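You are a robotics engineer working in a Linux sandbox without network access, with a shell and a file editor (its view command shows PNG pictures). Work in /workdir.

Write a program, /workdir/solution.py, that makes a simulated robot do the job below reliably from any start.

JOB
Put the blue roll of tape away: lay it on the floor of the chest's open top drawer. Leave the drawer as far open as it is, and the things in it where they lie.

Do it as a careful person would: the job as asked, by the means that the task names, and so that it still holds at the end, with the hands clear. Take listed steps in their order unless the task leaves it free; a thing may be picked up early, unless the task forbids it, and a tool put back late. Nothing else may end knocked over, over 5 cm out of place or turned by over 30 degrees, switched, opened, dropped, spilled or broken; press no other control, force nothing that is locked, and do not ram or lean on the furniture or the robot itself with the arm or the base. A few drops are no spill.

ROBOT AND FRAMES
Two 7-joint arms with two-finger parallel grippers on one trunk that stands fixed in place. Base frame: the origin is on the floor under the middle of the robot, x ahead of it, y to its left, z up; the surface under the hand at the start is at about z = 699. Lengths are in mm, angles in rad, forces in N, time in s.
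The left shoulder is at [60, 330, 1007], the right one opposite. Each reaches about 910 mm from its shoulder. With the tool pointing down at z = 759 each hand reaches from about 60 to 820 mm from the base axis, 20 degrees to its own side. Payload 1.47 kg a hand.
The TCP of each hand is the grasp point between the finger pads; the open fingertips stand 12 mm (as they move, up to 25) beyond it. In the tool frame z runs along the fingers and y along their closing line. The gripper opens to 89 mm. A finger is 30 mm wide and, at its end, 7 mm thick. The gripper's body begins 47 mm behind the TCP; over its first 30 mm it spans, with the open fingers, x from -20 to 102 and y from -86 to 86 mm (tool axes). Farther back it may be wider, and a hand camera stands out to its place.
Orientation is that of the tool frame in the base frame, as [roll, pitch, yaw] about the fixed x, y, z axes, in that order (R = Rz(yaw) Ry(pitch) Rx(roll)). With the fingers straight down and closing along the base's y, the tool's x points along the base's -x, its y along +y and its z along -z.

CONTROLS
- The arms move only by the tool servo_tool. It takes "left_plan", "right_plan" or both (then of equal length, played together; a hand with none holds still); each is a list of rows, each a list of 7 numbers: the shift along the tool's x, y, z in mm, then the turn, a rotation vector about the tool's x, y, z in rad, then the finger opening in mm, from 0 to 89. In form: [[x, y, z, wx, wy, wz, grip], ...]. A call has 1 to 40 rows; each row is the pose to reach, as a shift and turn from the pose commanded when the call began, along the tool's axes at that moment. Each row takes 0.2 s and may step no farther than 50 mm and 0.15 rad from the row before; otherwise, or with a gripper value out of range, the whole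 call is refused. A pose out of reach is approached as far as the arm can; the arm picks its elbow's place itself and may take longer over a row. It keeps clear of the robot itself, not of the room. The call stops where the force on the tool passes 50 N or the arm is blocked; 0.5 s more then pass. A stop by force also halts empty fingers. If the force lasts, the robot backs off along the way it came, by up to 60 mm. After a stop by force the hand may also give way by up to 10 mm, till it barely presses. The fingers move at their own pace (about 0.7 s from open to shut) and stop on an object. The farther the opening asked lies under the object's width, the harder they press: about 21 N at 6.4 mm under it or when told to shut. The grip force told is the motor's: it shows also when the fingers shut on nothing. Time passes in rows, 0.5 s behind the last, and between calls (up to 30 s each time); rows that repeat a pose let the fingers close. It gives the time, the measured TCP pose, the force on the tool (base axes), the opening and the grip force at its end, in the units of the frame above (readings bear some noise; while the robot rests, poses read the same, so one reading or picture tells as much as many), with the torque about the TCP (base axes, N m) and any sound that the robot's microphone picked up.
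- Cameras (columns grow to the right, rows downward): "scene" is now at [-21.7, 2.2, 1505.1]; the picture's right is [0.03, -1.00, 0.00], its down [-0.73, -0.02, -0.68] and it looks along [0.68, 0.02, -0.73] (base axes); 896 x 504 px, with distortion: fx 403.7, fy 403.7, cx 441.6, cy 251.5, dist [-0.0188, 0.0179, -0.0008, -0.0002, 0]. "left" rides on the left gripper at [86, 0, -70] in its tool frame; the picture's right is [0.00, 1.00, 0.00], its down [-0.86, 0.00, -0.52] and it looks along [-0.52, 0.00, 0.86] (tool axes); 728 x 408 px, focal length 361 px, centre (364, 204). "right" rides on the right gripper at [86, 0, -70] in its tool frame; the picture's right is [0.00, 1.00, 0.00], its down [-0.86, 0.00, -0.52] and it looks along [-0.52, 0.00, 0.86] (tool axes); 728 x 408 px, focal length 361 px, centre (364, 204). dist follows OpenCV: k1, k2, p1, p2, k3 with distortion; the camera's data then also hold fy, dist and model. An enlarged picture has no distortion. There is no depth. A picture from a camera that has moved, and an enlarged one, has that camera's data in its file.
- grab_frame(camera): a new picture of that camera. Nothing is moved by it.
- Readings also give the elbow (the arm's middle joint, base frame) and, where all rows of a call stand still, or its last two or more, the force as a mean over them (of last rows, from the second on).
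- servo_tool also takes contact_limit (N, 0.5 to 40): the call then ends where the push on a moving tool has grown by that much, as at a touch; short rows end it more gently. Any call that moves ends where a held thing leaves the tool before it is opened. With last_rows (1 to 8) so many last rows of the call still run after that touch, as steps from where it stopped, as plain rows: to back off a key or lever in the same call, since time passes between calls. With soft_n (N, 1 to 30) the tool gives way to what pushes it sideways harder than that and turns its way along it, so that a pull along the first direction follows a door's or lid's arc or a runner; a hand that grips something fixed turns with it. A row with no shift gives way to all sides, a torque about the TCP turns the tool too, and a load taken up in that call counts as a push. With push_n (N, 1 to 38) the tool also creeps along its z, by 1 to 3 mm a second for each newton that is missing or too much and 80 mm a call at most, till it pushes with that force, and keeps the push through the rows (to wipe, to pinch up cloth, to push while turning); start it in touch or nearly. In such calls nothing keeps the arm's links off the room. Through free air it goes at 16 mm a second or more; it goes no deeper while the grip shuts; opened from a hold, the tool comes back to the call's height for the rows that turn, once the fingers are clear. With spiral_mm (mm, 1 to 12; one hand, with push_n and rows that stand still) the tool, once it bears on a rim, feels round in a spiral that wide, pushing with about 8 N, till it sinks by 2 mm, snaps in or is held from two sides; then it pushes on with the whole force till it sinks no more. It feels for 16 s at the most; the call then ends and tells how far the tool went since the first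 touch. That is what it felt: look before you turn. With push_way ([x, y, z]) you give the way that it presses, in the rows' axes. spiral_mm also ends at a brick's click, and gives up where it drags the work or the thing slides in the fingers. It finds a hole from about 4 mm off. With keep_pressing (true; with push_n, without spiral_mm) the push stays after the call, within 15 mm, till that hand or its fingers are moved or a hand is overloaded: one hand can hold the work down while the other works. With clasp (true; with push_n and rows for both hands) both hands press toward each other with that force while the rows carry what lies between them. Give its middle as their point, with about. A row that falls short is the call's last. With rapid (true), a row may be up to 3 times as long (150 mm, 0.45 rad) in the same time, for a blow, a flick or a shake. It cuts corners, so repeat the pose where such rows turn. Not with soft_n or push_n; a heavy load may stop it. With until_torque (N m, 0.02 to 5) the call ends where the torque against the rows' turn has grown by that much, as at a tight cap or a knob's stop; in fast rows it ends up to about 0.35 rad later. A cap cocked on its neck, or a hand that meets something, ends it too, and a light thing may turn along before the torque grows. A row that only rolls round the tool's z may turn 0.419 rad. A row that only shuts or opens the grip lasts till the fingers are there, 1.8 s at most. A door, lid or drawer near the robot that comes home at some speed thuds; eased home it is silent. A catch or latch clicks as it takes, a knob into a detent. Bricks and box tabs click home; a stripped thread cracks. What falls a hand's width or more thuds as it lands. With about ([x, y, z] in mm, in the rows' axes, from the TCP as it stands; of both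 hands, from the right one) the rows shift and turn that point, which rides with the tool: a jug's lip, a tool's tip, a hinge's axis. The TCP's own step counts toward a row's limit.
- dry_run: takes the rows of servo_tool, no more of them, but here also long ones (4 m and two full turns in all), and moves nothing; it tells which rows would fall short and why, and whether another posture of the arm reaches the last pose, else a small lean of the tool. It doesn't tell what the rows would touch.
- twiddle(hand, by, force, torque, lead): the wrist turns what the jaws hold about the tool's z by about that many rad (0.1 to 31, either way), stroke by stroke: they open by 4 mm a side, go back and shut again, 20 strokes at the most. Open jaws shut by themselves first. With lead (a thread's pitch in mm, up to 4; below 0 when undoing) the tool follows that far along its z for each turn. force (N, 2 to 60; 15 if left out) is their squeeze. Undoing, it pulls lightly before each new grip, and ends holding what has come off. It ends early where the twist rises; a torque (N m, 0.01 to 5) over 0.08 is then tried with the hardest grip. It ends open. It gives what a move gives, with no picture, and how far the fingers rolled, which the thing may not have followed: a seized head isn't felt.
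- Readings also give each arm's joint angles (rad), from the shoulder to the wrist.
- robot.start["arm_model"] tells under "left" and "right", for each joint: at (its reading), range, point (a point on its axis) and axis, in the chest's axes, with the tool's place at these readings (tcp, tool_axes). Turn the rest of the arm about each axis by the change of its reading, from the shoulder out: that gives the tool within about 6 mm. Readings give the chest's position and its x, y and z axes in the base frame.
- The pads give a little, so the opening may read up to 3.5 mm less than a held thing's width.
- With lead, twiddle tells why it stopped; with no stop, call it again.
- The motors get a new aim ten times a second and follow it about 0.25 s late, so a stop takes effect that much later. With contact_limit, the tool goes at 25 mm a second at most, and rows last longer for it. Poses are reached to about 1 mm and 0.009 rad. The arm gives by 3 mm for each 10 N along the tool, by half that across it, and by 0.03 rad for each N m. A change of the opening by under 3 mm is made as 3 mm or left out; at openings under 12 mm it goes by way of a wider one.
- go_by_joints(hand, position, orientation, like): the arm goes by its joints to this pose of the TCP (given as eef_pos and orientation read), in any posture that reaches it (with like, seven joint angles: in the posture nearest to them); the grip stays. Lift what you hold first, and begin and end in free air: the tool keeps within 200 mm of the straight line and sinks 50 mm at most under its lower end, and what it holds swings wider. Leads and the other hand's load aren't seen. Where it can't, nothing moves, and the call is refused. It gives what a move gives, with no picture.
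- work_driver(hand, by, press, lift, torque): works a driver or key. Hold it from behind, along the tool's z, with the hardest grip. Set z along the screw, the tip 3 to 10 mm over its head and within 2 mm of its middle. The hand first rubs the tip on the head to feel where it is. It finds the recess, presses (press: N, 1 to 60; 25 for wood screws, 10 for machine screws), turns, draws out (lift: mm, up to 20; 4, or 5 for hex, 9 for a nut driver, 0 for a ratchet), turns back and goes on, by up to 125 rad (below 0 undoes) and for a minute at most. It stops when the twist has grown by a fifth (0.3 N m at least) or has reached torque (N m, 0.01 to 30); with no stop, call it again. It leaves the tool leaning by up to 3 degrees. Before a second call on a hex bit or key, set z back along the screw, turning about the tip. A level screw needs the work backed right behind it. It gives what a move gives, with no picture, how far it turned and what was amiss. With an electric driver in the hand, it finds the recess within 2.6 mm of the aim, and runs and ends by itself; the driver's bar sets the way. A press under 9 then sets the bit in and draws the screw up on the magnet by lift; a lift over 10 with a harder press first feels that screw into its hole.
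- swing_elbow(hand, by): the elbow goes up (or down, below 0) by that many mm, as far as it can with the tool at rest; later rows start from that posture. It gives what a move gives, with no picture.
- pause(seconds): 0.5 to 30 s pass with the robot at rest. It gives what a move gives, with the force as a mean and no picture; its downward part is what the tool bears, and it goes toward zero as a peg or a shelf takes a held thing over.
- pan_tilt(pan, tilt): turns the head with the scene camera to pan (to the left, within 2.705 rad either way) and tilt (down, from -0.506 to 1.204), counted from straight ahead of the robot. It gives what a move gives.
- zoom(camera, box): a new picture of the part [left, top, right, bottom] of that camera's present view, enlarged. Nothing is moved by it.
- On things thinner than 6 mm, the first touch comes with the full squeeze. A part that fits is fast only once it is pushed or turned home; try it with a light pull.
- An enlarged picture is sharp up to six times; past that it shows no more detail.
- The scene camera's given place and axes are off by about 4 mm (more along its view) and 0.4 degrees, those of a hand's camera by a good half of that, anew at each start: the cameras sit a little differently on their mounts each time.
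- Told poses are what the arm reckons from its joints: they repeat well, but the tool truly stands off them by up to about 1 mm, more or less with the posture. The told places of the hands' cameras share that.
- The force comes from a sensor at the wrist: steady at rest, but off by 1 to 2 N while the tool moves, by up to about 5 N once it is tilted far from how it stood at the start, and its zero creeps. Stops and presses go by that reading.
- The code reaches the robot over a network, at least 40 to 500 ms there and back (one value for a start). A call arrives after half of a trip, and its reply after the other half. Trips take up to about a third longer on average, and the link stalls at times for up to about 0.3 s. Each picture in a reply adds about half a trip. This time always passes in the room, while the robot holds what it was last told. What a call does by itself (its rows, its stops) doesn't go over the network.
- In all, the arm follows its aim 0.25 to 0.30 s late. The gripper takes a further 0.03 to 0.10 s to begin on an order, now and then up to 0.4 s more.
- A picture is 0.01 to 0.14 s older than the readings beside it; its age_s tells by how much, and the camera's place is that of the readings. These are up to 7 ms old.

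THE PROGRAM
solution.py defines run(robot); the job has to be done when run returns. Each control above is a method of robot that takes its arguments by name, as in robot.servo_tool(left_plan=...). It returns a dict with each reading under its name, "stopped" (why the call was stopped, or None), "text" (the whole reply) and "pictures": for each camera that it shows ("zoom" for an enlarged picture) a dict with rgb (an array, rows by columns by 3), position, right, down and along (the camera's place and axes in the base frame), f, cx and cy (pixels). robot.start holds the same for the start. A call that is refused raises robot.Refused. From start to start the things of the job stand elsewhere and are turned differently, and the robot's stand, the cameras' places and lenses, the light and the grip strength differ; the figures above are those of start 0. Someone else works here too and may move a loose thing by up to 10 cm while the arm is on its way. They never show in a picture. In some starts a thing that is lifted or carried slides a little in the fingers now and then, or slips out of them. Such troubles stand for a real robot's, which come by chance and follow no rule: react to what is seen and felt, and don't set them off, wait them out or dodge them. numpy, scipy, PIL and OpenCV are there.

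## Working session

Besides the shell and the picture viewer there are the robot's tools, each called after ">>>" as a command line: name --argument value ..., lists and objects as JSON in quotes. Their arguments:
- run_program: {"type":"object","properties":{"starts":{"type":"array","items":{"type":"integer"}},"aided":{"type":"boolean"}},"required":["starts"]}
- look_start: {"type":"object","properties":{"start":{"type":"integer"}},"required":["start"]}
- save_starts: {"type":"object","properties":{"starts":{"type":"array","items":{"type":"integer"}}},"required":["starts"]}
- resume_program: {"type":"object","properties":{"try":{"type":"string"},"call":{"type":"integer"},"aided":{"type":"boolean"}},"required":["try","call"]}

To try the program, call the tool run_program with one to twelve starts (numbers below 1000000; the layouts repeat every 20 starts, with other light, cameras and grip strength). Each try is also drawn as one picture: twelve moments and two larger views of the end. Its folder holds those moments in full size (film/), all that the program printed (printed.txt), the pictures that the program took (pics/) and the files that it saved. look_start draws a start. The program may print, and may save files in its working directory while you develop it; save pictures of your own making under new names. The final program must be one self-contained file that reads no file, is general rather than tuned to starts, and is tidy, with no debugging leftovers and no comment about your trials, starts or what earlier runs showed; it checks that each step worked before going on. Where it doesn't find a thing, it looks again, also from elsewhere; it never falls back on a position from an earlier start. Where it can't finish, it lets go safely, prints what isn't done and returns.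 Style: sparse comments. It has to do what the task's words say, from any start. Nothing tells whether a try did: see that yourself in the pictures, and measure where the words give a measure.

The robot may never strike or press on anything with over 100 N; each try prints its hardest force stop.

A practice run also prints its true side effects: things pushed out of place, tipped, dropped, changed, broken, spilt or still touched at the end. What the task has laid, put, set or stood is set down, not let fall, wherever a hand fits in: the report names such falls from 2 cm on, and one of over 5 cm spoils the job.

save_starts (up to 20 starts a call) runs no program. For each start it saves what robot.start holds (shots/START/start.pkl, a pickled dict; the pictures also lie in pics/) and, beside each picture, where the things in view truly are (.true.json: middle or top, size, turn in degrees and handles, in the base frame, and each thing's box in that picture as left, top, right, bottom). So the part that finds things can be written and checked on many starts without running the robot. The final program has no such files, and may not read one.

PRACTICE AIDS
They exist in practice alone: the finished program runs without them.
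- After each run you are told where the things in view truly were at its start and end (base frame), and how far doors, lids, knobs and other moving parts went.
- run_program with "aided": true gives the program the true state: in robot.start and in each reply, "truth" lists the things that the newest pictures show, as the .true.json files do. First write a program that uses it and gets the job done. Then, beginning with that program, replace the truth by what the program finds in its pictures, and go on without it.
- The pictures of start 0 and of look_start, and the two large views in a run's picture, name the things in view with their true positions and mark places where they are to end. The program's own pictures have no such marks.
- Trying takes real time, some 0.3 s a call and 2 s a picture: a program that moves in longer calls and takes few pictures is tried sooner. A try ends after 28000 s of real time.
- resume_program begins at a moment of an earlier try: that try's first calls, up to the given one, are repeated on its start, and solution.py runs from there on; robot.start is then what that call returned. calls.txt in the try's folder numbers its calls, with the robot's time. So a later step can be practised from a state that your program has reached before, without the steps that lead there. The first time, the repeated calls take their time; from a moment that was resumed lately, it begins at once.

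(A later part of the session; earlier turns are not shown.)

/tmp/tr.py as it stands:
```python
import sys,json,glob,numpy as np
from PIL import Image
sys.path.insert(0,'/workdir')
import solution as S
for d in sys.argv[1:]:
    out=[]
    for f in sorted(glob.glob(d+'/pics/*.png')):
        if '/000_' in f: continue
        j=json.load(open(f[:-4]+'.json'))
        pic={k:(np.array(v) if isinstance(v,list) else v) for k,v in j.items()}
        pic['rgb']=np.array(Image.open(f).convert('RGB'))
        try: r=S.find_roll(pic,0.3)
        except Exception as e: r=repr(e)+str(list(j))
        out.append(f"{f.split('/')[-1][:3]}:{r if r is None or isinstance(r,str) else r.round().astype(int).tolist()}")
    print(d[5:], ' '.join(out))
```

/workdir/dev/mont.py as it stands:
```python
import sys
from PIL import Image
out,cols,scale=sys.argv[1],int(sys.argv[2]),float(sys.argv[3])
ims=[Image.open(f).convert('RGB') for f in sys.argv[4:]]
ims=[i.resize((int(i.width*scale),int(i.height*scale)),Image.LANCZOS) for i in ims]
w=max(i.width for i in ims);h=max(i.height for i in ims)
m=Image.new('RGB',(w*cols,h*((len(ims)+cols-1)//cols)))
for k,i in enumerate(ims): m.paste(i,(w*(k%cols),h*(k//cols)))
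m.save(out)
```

View /workdir/runs/021_start214/film.png

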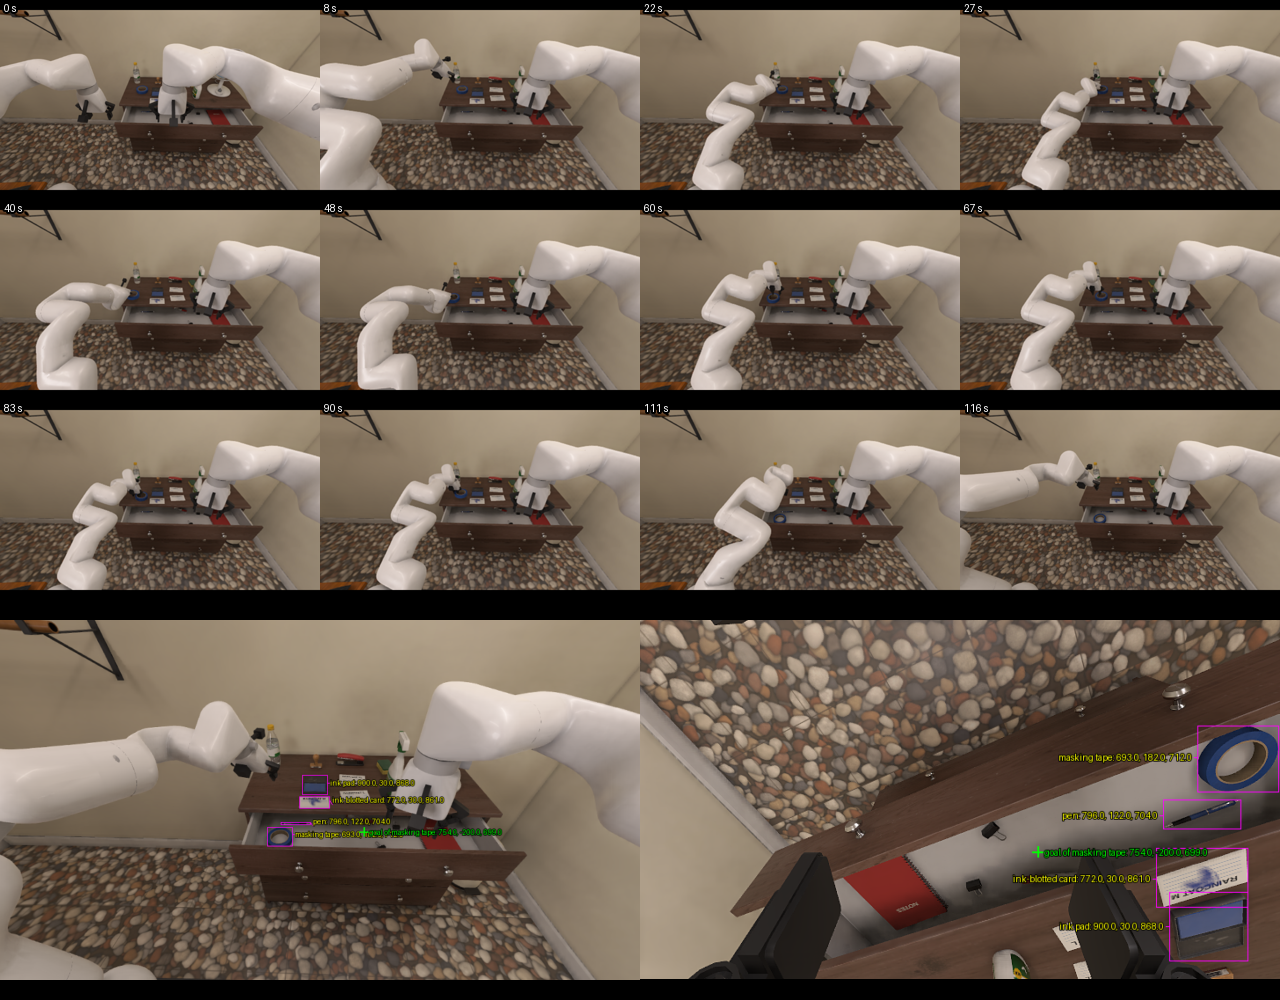

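>>> run_program --starts '[302,305,307,309,312,313,314,315,316,300,318,311]'

```text
start 302: the program ran to its end; ended at 98 s after 46 calls; force stops 0; side effects: none; picture: runs/022_start302/film.png
truly, at the start (base frame, mm): masking tape middle [917.0, 288.0, 872.0], turned -36.0 degrees; top chest drawer inside top [754.0, -100.0, 699.0], turned -90.0 degrees
truly, at the end (base frame, mm): masking tape middle [692.0, 284.0, 712.0], turned 53.0 degrees; top chest drawer inside top [754.0, -100.0, 699.0], turned -90.0 degrees; ink-blotted card middle [772.0, 130.0, 861.0], turned -88.0 degrees; ink pad middle [900.0, 130.0, 868.0], turned -90.0 degrees; pen middle [796.0, 222.0, 704.0], turned -87.0 degrees
truly, parts that move: stapler arm turns from 0 (shut) to 9 (open) degrees: -0 at the start, -0 to -0 on the way, -0 at the end; top chest drawer slides from 0 (shut) to 373 (open) mm: 200 at the start, 200 to 200 on the way, 200 at the end
Done: the roll of tape lies on the drawer's floor.

start 305: the program ran to its end; ended at 67 s after 29 calls; force stops 0; side effects: none; picture: runs/022_start305/film.png
truly, at the start (base frame, mm): masking tape middle [834.0, -553.0, 872.0], turned 95.0 degrees; top chest drawer inside top [463.0, -745.0, 699.0], turned -135.0 degrees; ink-blotted card middle [638.0, -595.0, 861.0], turned -133.0 degrees
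truly, at the end (base frame, mm): masking tape middle [702.0, -421.0, 712.0], turned 153.0 degrees; top chest drawer inside top [463.0, -745.0, 699.0], turned -135.0 degrees; ink-blotted card middle [638.0, -595.0, 861.0], turned -133.0 degrees; ink pad middle [728.0, -685.0, 868.0], turned -135.0 degrees; index card middle [545.0, -756.0, 861.0], turned -130.0 degrees; pen middle [719.0, -547.0, 704.0], turned -132.0 degrees; pen middle [485.0, -535.0, 704.0], turned -121.0 degrees
truly, parts that move: top chest drawer slides from 0 (shut) to 373 (open) mm: 200 at the start, 200 to 200 on the way, 200 at the end
Done: the roll of tape lies on the drawer's floor.

start 307: the program ran to its end; ended at 86 s after 41 calls; force stops 0; side effects: none; picture: runs/022_start307/film.png
truly, at the start (base frame, mm): masking tape middle [892.0, -270.0, 872.0], turned 104.0 degrees; top chest drawer inside top [533.0, -533.0, 699.0], turned -135.0 degrees; index card middle [615.0, -544.0, 861.0], turned -130.0 degrees
truly, at the end (base frame, mm): masking tape middle [758.0, -222.0, 712.0], turned 151.0 degrees; top chest drawer inside top [533.0, -533.0, 699.0], turned -135.0 degrees; ink-blotted card middle [709.0, -383.0, 861.0], turned -133.0 degrees; ink pad middle [799.0, -473.0, 868.0], turned -135.0 degrees; index card middle [615.0, -544.0, 861.0], turned -130.0 degrees; pen middle [555.0, -323.0, 704.0], turned -121.0 degrees; pen middle [790.0, -335.0, 704.0], turned -132.0 degrees
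truly, parts that move: stapler arm turns from 0 (shut) to 9 (open) degrees: -0 at the start, -0 to -0 on the way, -0 at the end; top chest drawer slides from 0 (shut) to 373 (open) mm: 200 at the start, 200 to 200 on the way, 200 at the end
Done: the roll of tape lies on the drawer's floor.

start 309: the program ran to its end; ended at 77 s after 32 calls; force stops 0; side effects: none; picture: runs/022_start309/film.png
truly, at the start (base frame, mm): masking tape middle [445.0, 920.0, 872.0], turned 21.0 degrees; top chest drawer inside top [675.0, 462.0, 699.0], turned -45.0 degrees
truly, at the end (base frame, mm): masking tape middle [343.0, 708.0, 712.0], turned 99.0 degrees; top chest drawer inside top [675.0, 462.0, 699.0], turned -45.0 degrees; ink-blotted card middle [525.0, 638.0, 861.0], turned -43.0 degrees; ink pad middle [615.0, 728.0, 868.0], turned -45.0 degrees; pen middle [477.0, 719.0, 704.0], turned -42.0 degrees
truly, parts that move: top chest drawer slides from 0 (shut) to 373 (open) mm: 200 at the start, 200 to 200 on the way, 200 at the end
Done: the roll of tape lies on the drawer's floor.

start 312: the program ran to its end; ended at 90 s after 46 calls; force stops 0; side effects: none; picture: runs/022_start312/film.png
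truly, at the start (base frame, mm): masking tape middle [933.0, 174.0, 872.0], turned -121.0 degrees; top chest drawer inside top [804.0, -250.0, 699.0], turned -90.0 degrees
truly, at the end (base frame, mm): masking tape middle [747.0, 107.0, 712.0], turned 151.0 degrees; top chest drawer inside top [804.0, -250.0, 699.0], turned -90.0 degrees; ink-blotted card middle [822.0, -20.0, 861.0], turned -88.0 degrees; ink pad middle [950.0, -20.0, 868.0], turned -90.0 degrees; pen middle [846.0, 72.0, 704.0], turned -87.0 degrees
truly, parts that move: top chest drawer slides from 0 (shut) to 373 (open) mm: 200 at the start, 200 to 200 on the way, 200 at the end
Done: the roll of tape lies on the drawer's floor.

start 313: the program ran to its end; ended at 106 s after 46 calls; force stops 0; side effects: none; picture: runs/022_start313/film.png
truly, at the start (base frame, mm): masking tape middle [919.0, 230.0, 872.0], turned 61.0 degrees; top chest drawer inside top [754.0, -200.0, 699.0], turned -90.0 degrees
truly, at the end (base frame, mm): masking tape middle [693.0, 179.0, 712.0], turned -22.0 degrees; top chest drawer inside top [754.0, -200.0, 699.0], turned -90.0 degrees; ink-blotted card middle [772.0, 30.0, 861.0], turned -88.0 degrees; ink pad middle [900.0, 30.0, 868.0], turned -90.0 degrees; pen middle [796.0, 122.0, 704.0], turned -87.0 degrees
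truly, parts that move: top chest drawer slides from 0 (shut) to 373 (open) mm: 200 at the start, 200 to 200 on the way, 200 at the end
Done: the roll of tape lies on the drawer's floor.

start 314: the program ran to its end; ended at 101 s after 47 calls; force stops 0; side effects: none; picture: runs/022_start314/film.png
truly, at the start (base frame, mm): masking tape middle [923.0, 178.0, 872.0], turned 143.0 degrees; top chest drawer inside top [754.0, -200.0, 699.0], turned -90.0 degrees; ink-blotted card middle [772.0, 30.0, 861.0], turned -88.0 degrees
truly, at the end (base frame, mm): masking tape middle [695.0, 170.0, 712.0], turned 59.0 degrees; top chest drawer inside top [754.0, -200.0, 699.0], turned -90.0 degrees; ink-blotted card middle [772.0, 30.0, 861.0], turned -88.0 degrees; ink pad middle [900.0, 30.0, 868.0], turned -90.0 degrees; pen middle [796.0, 122.0, 704.0], turned -87.0 degrees
truly, parts that move: top chest drawer slides from 0 (shut) to 373 (open) mm: 200 at the start, 200 to 200 on the way, 200 at the end
Done: the roll of tape lies on the drawer's floor.

start 315: the program ran to its end; ended at 92 s after 47 calls; force stops 0; side effects: none; picture: runs/022_start315/film.png
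truly, at the start (base frame, mm): masking tape middle [939.0, 223.0, 872.0], turned 9.0 degrees; top chest drawer inside top [754.0, -250.0, 699.0], turned -90.0 degrees
truly, at the end (base frame, mm): masking tape middle [697.0, 126.0, 712.0], turned -82.0 degrees; top chest drawer inside top [754.0, -250.0, 699.0], turned -90.0 degrees; ink-blotted card middle [772.0, -20.0, 861.0], turned -88.0 degrees; ink pad middle [900.0, -20.0, 868.0], turned -90.0 degrees; pen middle [796.0, 72.0, 704.0], turned -87.0 degrees
truly, parts that move: top chest drawer slides from 0 (shut) to 373 (open) mm: 200 at the start, 200 to 200 on the way, 200 at the end
Done: the roll of tape lies on the drawer's floor.

start 316: the program ran to its end; ended at 90 s after 41 calls; force stops 0; side effects: none; picture: runs/022_start316/film.png
truly, at the start (base frame, mm): masking tape middle [745.0, -675.0, 872.0], turned -173.0 degrees; top chest drawer inside top [321.0, -816.0, 699.0], turned -135.0 degrees; ink-blotted card middle [496.0, -666.0, 861.0], turned -133.0 degrees
truly, at the end (base frame, mm): masking tape middle [557.0, -495.0, 712.0], turned -89.0 degrees; top chest drawer inside top [321.0, -816.0, 699.0], turned -135.0 degrees; ink-blotted card middle [496.0, -666.0, 861.0], turned -133.0 degrees; ink pad middle [587.0, -756.0, 868.0], turned -135.0 degrees; kitchen scale tare button middle [349.0, 413.0, 739.0], slid to -0.0 (shut 0.0, open 2.0); pen middle [578.0, -618.0, 704.0], turned -132.0 degrees; index card middle [403.0, -827.0, 861.0], turned -130.0 degrees; packed raincoat pouch middle [530.0, 354.0, 742.0], turned -37.0 degrees; pen middle [343.0, -606.0, 704.0], turned -121.0 degrees
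truly, parts that move: kitchen scale tare button slides from 0 (shut) to 2 (open) mm: -0 at the start, -0 to -0 on the way, -0 at the end; stapler arm turns from 0 (shut) to 9 (open) degrees: -0 at the start, -0 to -0 on the way, -0 at the end; top chest drawer slides from 0 (shut) to 373 (open) mm: 200 at the start, 200 to 200 on the way, 200 at the end
The roll slipped out of the fingers; looking for it.
Done: the roll of tape lies on the drawer's floor.

start 300: the program ran to its end; ended at 59 s after 29 calls; force stops 0; side effects: none; picture: runs/022_start300/film.png
truly, at the start (base frame, mm): masking tape middle [851.0, -398.0, 872.0], turned -2.0 degrees; top chest drawer inside top [463.0, -604.0, 699.0], turned -135.0 degrees; index card middle [545.0, -615.0, 861.0], turned -130.0 degrees; ink-blotted card middle [638.0, -454.0, 861.0], turned -133.0 degrees; spray bottle middle [453.0, -763.0, 995.0], turned 135.0 degrees; top chest drawer middle [418.0, -559.0, 730.0], slid to 200.0 (shut 0.0, open 373.0)
truly, at the end (base frame, mm): masking tape middle [711.0, -272.0, 712.0], turned 47.0 degrees; top chest drawer inside top [463.0, -604.0, 699.0], turned -135.0 degrees; ink-blotted card middle [638.0, -454.0, 861.0], turned -133.0 degrees; ink pad middle [728.0, -544.0, 868.0], turned -135.0 degrees; index card middle [545.0, -615.0, 861.0], turned -130.0 degrees; pen middle [719.0, -406.0, 704.0], turned -132.0 degrees; pen middle [484.0, -394.0, 704.0], turned -121.0 degrees
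truly, parts that move: top chest drawer slides from 0 (shut) to 373 (open) mm: 200 at the start, 200 to 200 on the way, 200 at the end
Done: the roll of tape lies on the drawer's floor.

start 318: the program ran to its end; ended at 59 s after 28 calls; force stops 0; side effects: none; picture: runs/022_start318/film.png
truly, at the start (base frame, mm): masking tape middle [503.0, 561.0, 872.0], turned -111.0 degrees; top chest drawer inside top [816.0, 180.0, 699.0], turned -45.0 degrees; ink-blotted card middle [666.0, 355.0, 861.0], turned -43.0 degrees; lid middle [728.0, 728.0, 1070.0], turned 45.0 degrees; ink pad middle [756.0, 445.0, 868.0], turned -45.0 degrees; water bottle middle [728.0, 728.0, 966.0], turned 45.0 degrees; pen middle [618.0, 436.0, 704.0], turned -42.0 degrees
truly, at the end (base frame, mm): masking tape middle [509.0, 404.0, 712.0], turned 175.0 degrees; top chest drawer inside top [816.0, 180.0, 699.0], turned -45.0 degrees; ink-blotted card middle [666.0, 355.0, 861.0], turned -43.0 degrees; ink pad middle [756.0, 445.0, 868.0], turned -45.0 degrees; pen middle [618.0, 436.0, 704.0], turned -42.0 degrees
truly, parts that move: top chest drawer slides from 0 (shut) to 373 (open) mm: 200 at the start, 200 to 200 on the way, 200 at the end
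Done: the roll of tape lies on the drawer's floor.

start 311: the program ran to its end; ended at 68 s after 29 calls; force stops 0; side effects: none; picture: runs/022_start311/film.png
truly, at the start (base frame, mm): masking tape middle [732.0, -487.0, 872.0], turned -122.0 degrees; top chest drawer inside top [392.0, -674.0, 699.0], turned -135.0 degrees; ink-blotted card middle [567.0, -524.0, 861.0], turned -133.0 degrees; index card middle [474.0, -686.0, 861.0], turned -130.0 degrees
truly, at the end (base frame, mm): masking tape middle [608.0, -369.0, 712.0], turned -60.0 degrees; top chest drawer inside top [392.0, -674.0, 699.0], turned -135.0 degrees; ink-blotted card middle [567.0, -524.0, 861.0], turned -133.0 degrees; ink pad middle [658.0, -615.0, 868.0], turned -135.0 degrees; index card middle [474.0, -686.0, 861.0], turned -130.0 degrees; pen middle [414.0, -465.0, 704.0], turned -121.0 degrees; pen middle [649.0, -476.0, 704.0], turned -132.0 degrees
truly, parts that move: top chest drawer slides from 0 (shut) to 373 (open) mm: 200 at the start, 200 to 200 on the way, 200 at the end
Done: the roll of tape lies on the drawer's floor.
```

```bash
cd /workdir && for d in runs/022_*; do echo "$(basename $d) $(awk '{printf "%s", ($4=="grab_frame"?"P":($4=="servo_tool"?"s":"J"))}' $d/calls.txt)"; done; python3 /tmp/tr.py runs/022_start307 runs/022_start309 runs/022_start316 runs/022_start314; awk '{print $1,$2,$4}' runs/022_start316/calls.txt | sed -n 14,41p | tr '\n' ';'; files=""; for d in runs/022_*; do f=$(ls $d/pics/*.png | sort | tail -1); files="$files $f"; done; python3 dev/mont.py /tmp/ends2.png 4 0.45 $files; cmp solution.py runs/022_start311/solution.py && echo same; grep -nE "open\(|truth|DBG|pickle|import os" solution.py; sed -n 1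,22p solution.py
```

```text
022_start300 sssPsPsPsPsPsssssPssssssssssP
022_start302 sssPsPsPsPsPsssssPssssssssPsPsssssPssssssssssP
022_start305 sssPsPsPsPsPsssssPssssssssssP
022_start307 sssPsPsPsPsPsssssPsssPsPsssssPssssssssssP
022_start309 ssPsPsPsPsPsPsPsssssPssssssssssP
022_start311 sssPsPsPsPsPsssssPssssssssssP
022_start312 sssPsPsPsPsPsssssPssssssssPsPsssssPssssssssssP
022_start313 sssPsPsPsPsPsssssPssssssssPsPsssssPssssssssssP
022_start314 sssPJsPsPsPsPsssssPssssssssPsPsssssPssssssssssP
022_start315 sssPJsPsPsPsPsssssPssssssssPsPsssssPssssssssssP
022_start316 ssPsPsPsPsPsssssPssssPsPsssssPssssssssssP
022_start318 ssPsPsPsPsPsssssPssssssssssP
022_start307 005:[891, -272, 862] 007:[890, -271, 862] 010:None 012:[891, -271, 862] 015:[891, -271, 860] 022:None 027:[877, -347, 861] 030:[877, -348, 861] 037:[876, -348, 860] 053:[758, -223, 700]
022_start309 004:[444, 918, 858] 006:None 008:None 011:[444, 919, 857] 014:[423, 856, 857] 016:[424, 857, 857] 019:[423, 856, 856] 027:[423, 856, 856] 043:[342, 708, 696]
022_start316 004:[746, -674, 861] 006:None 008:None 011:[746, -674, 860] 013:[747, -675, 859] 021:[747, -675, 860] 028:[646, -573, 860] 030:[647, -573, 860] 038:[649, -573, 860] 054:[557, -495, 699]
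022_start314 005:[923, 176, 866] 009:None 011:None 014:[925, 176, 864] 016:[925, 175, 862] 024:[927, 171, 862] 036:[798, 231, 863] 038:[799, 230, 861] 046:[805, 226, 862] 062:[698, 168, 700]
14 29.1 servo_tool;15 30.2 servo_tool;16 32.0 servo_tool;17 32.3 grab_frame;18 34.5 servo_tool;19 37.7 servo_tool;20 39.1 servo_tool;21 41.1 servo_tool;22 41.4 grab_frame;23 45.4 servo_tool;24 45.8 grab_frame;25 47.2 servo_tool;26 49.9 servo_tool;27 53.2 servo_tool;28 54.3 servo_tool;29 56.1 servo_tool;30 56.4 grab_frame;31 58.3 servo_tool;32 62.0 servo_tool;33 70.4 servo_tool;34 76.3 servo_tool;35 77.3 servo_tool;36 79.0 servo_tool;37 81.2 servo_tool;38 82.9 servo_tool;39 86.1 servo_tool;40 89.1 servo_tool;41 89.4 grab_frame;same
"""Lay the blue roll of tape on the floor of the chest's open top drawer.

The roll is wider than the jaws, so it is taken by its wall. The hand is kept
with its camera on the far side, and a pose is (position, heading, tilt), the
tilt being about the jaws' closing line.
"""
from collections import namedtuple
from contextlib import suppress
from itertools import product

import cv2
import numpy as np
from scipy import ndimage, optimize, spatial
from scipy.spatial.transform import Rotation

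UP = np.array([0.0, 0.0, 1.0])

ROLL_R, CORE_R, HOLE_R, ROLL_H = 56.0, 41.0, 38.0, 25.0
FLOOR_Z = 699.0  # as the job gives it; the roll is set down by touch
BOARD, LINING = 22.0, 12.0  # thickness of the chest's boards and the drawer's walls

Pose = namedtuple("Pose", "pos heading tilt")
```

View /tmp/ends2.png

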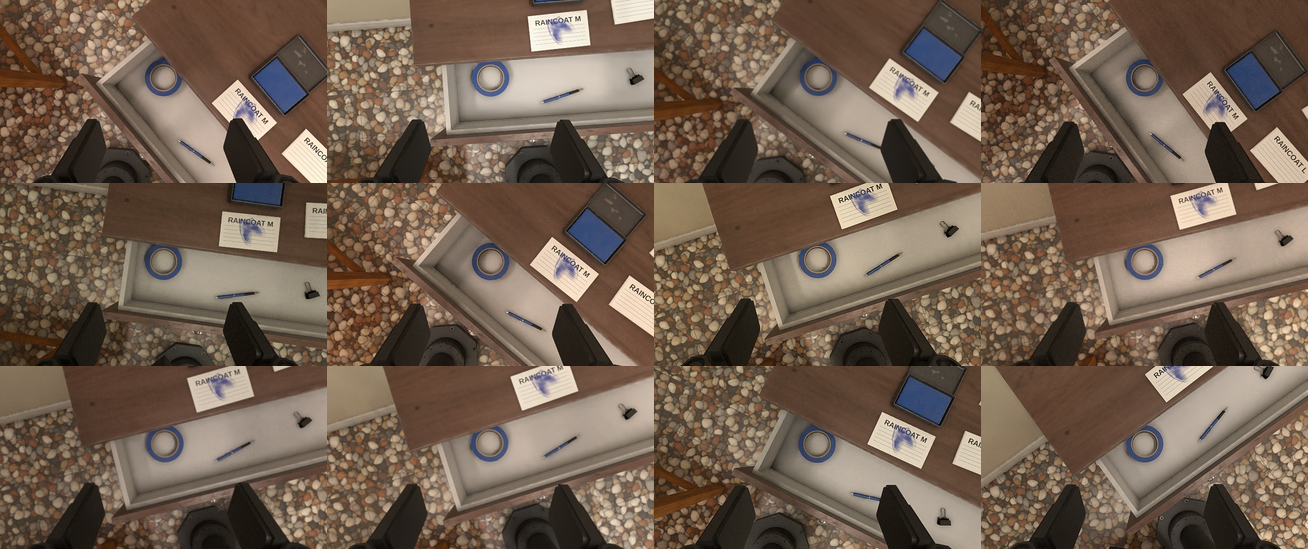

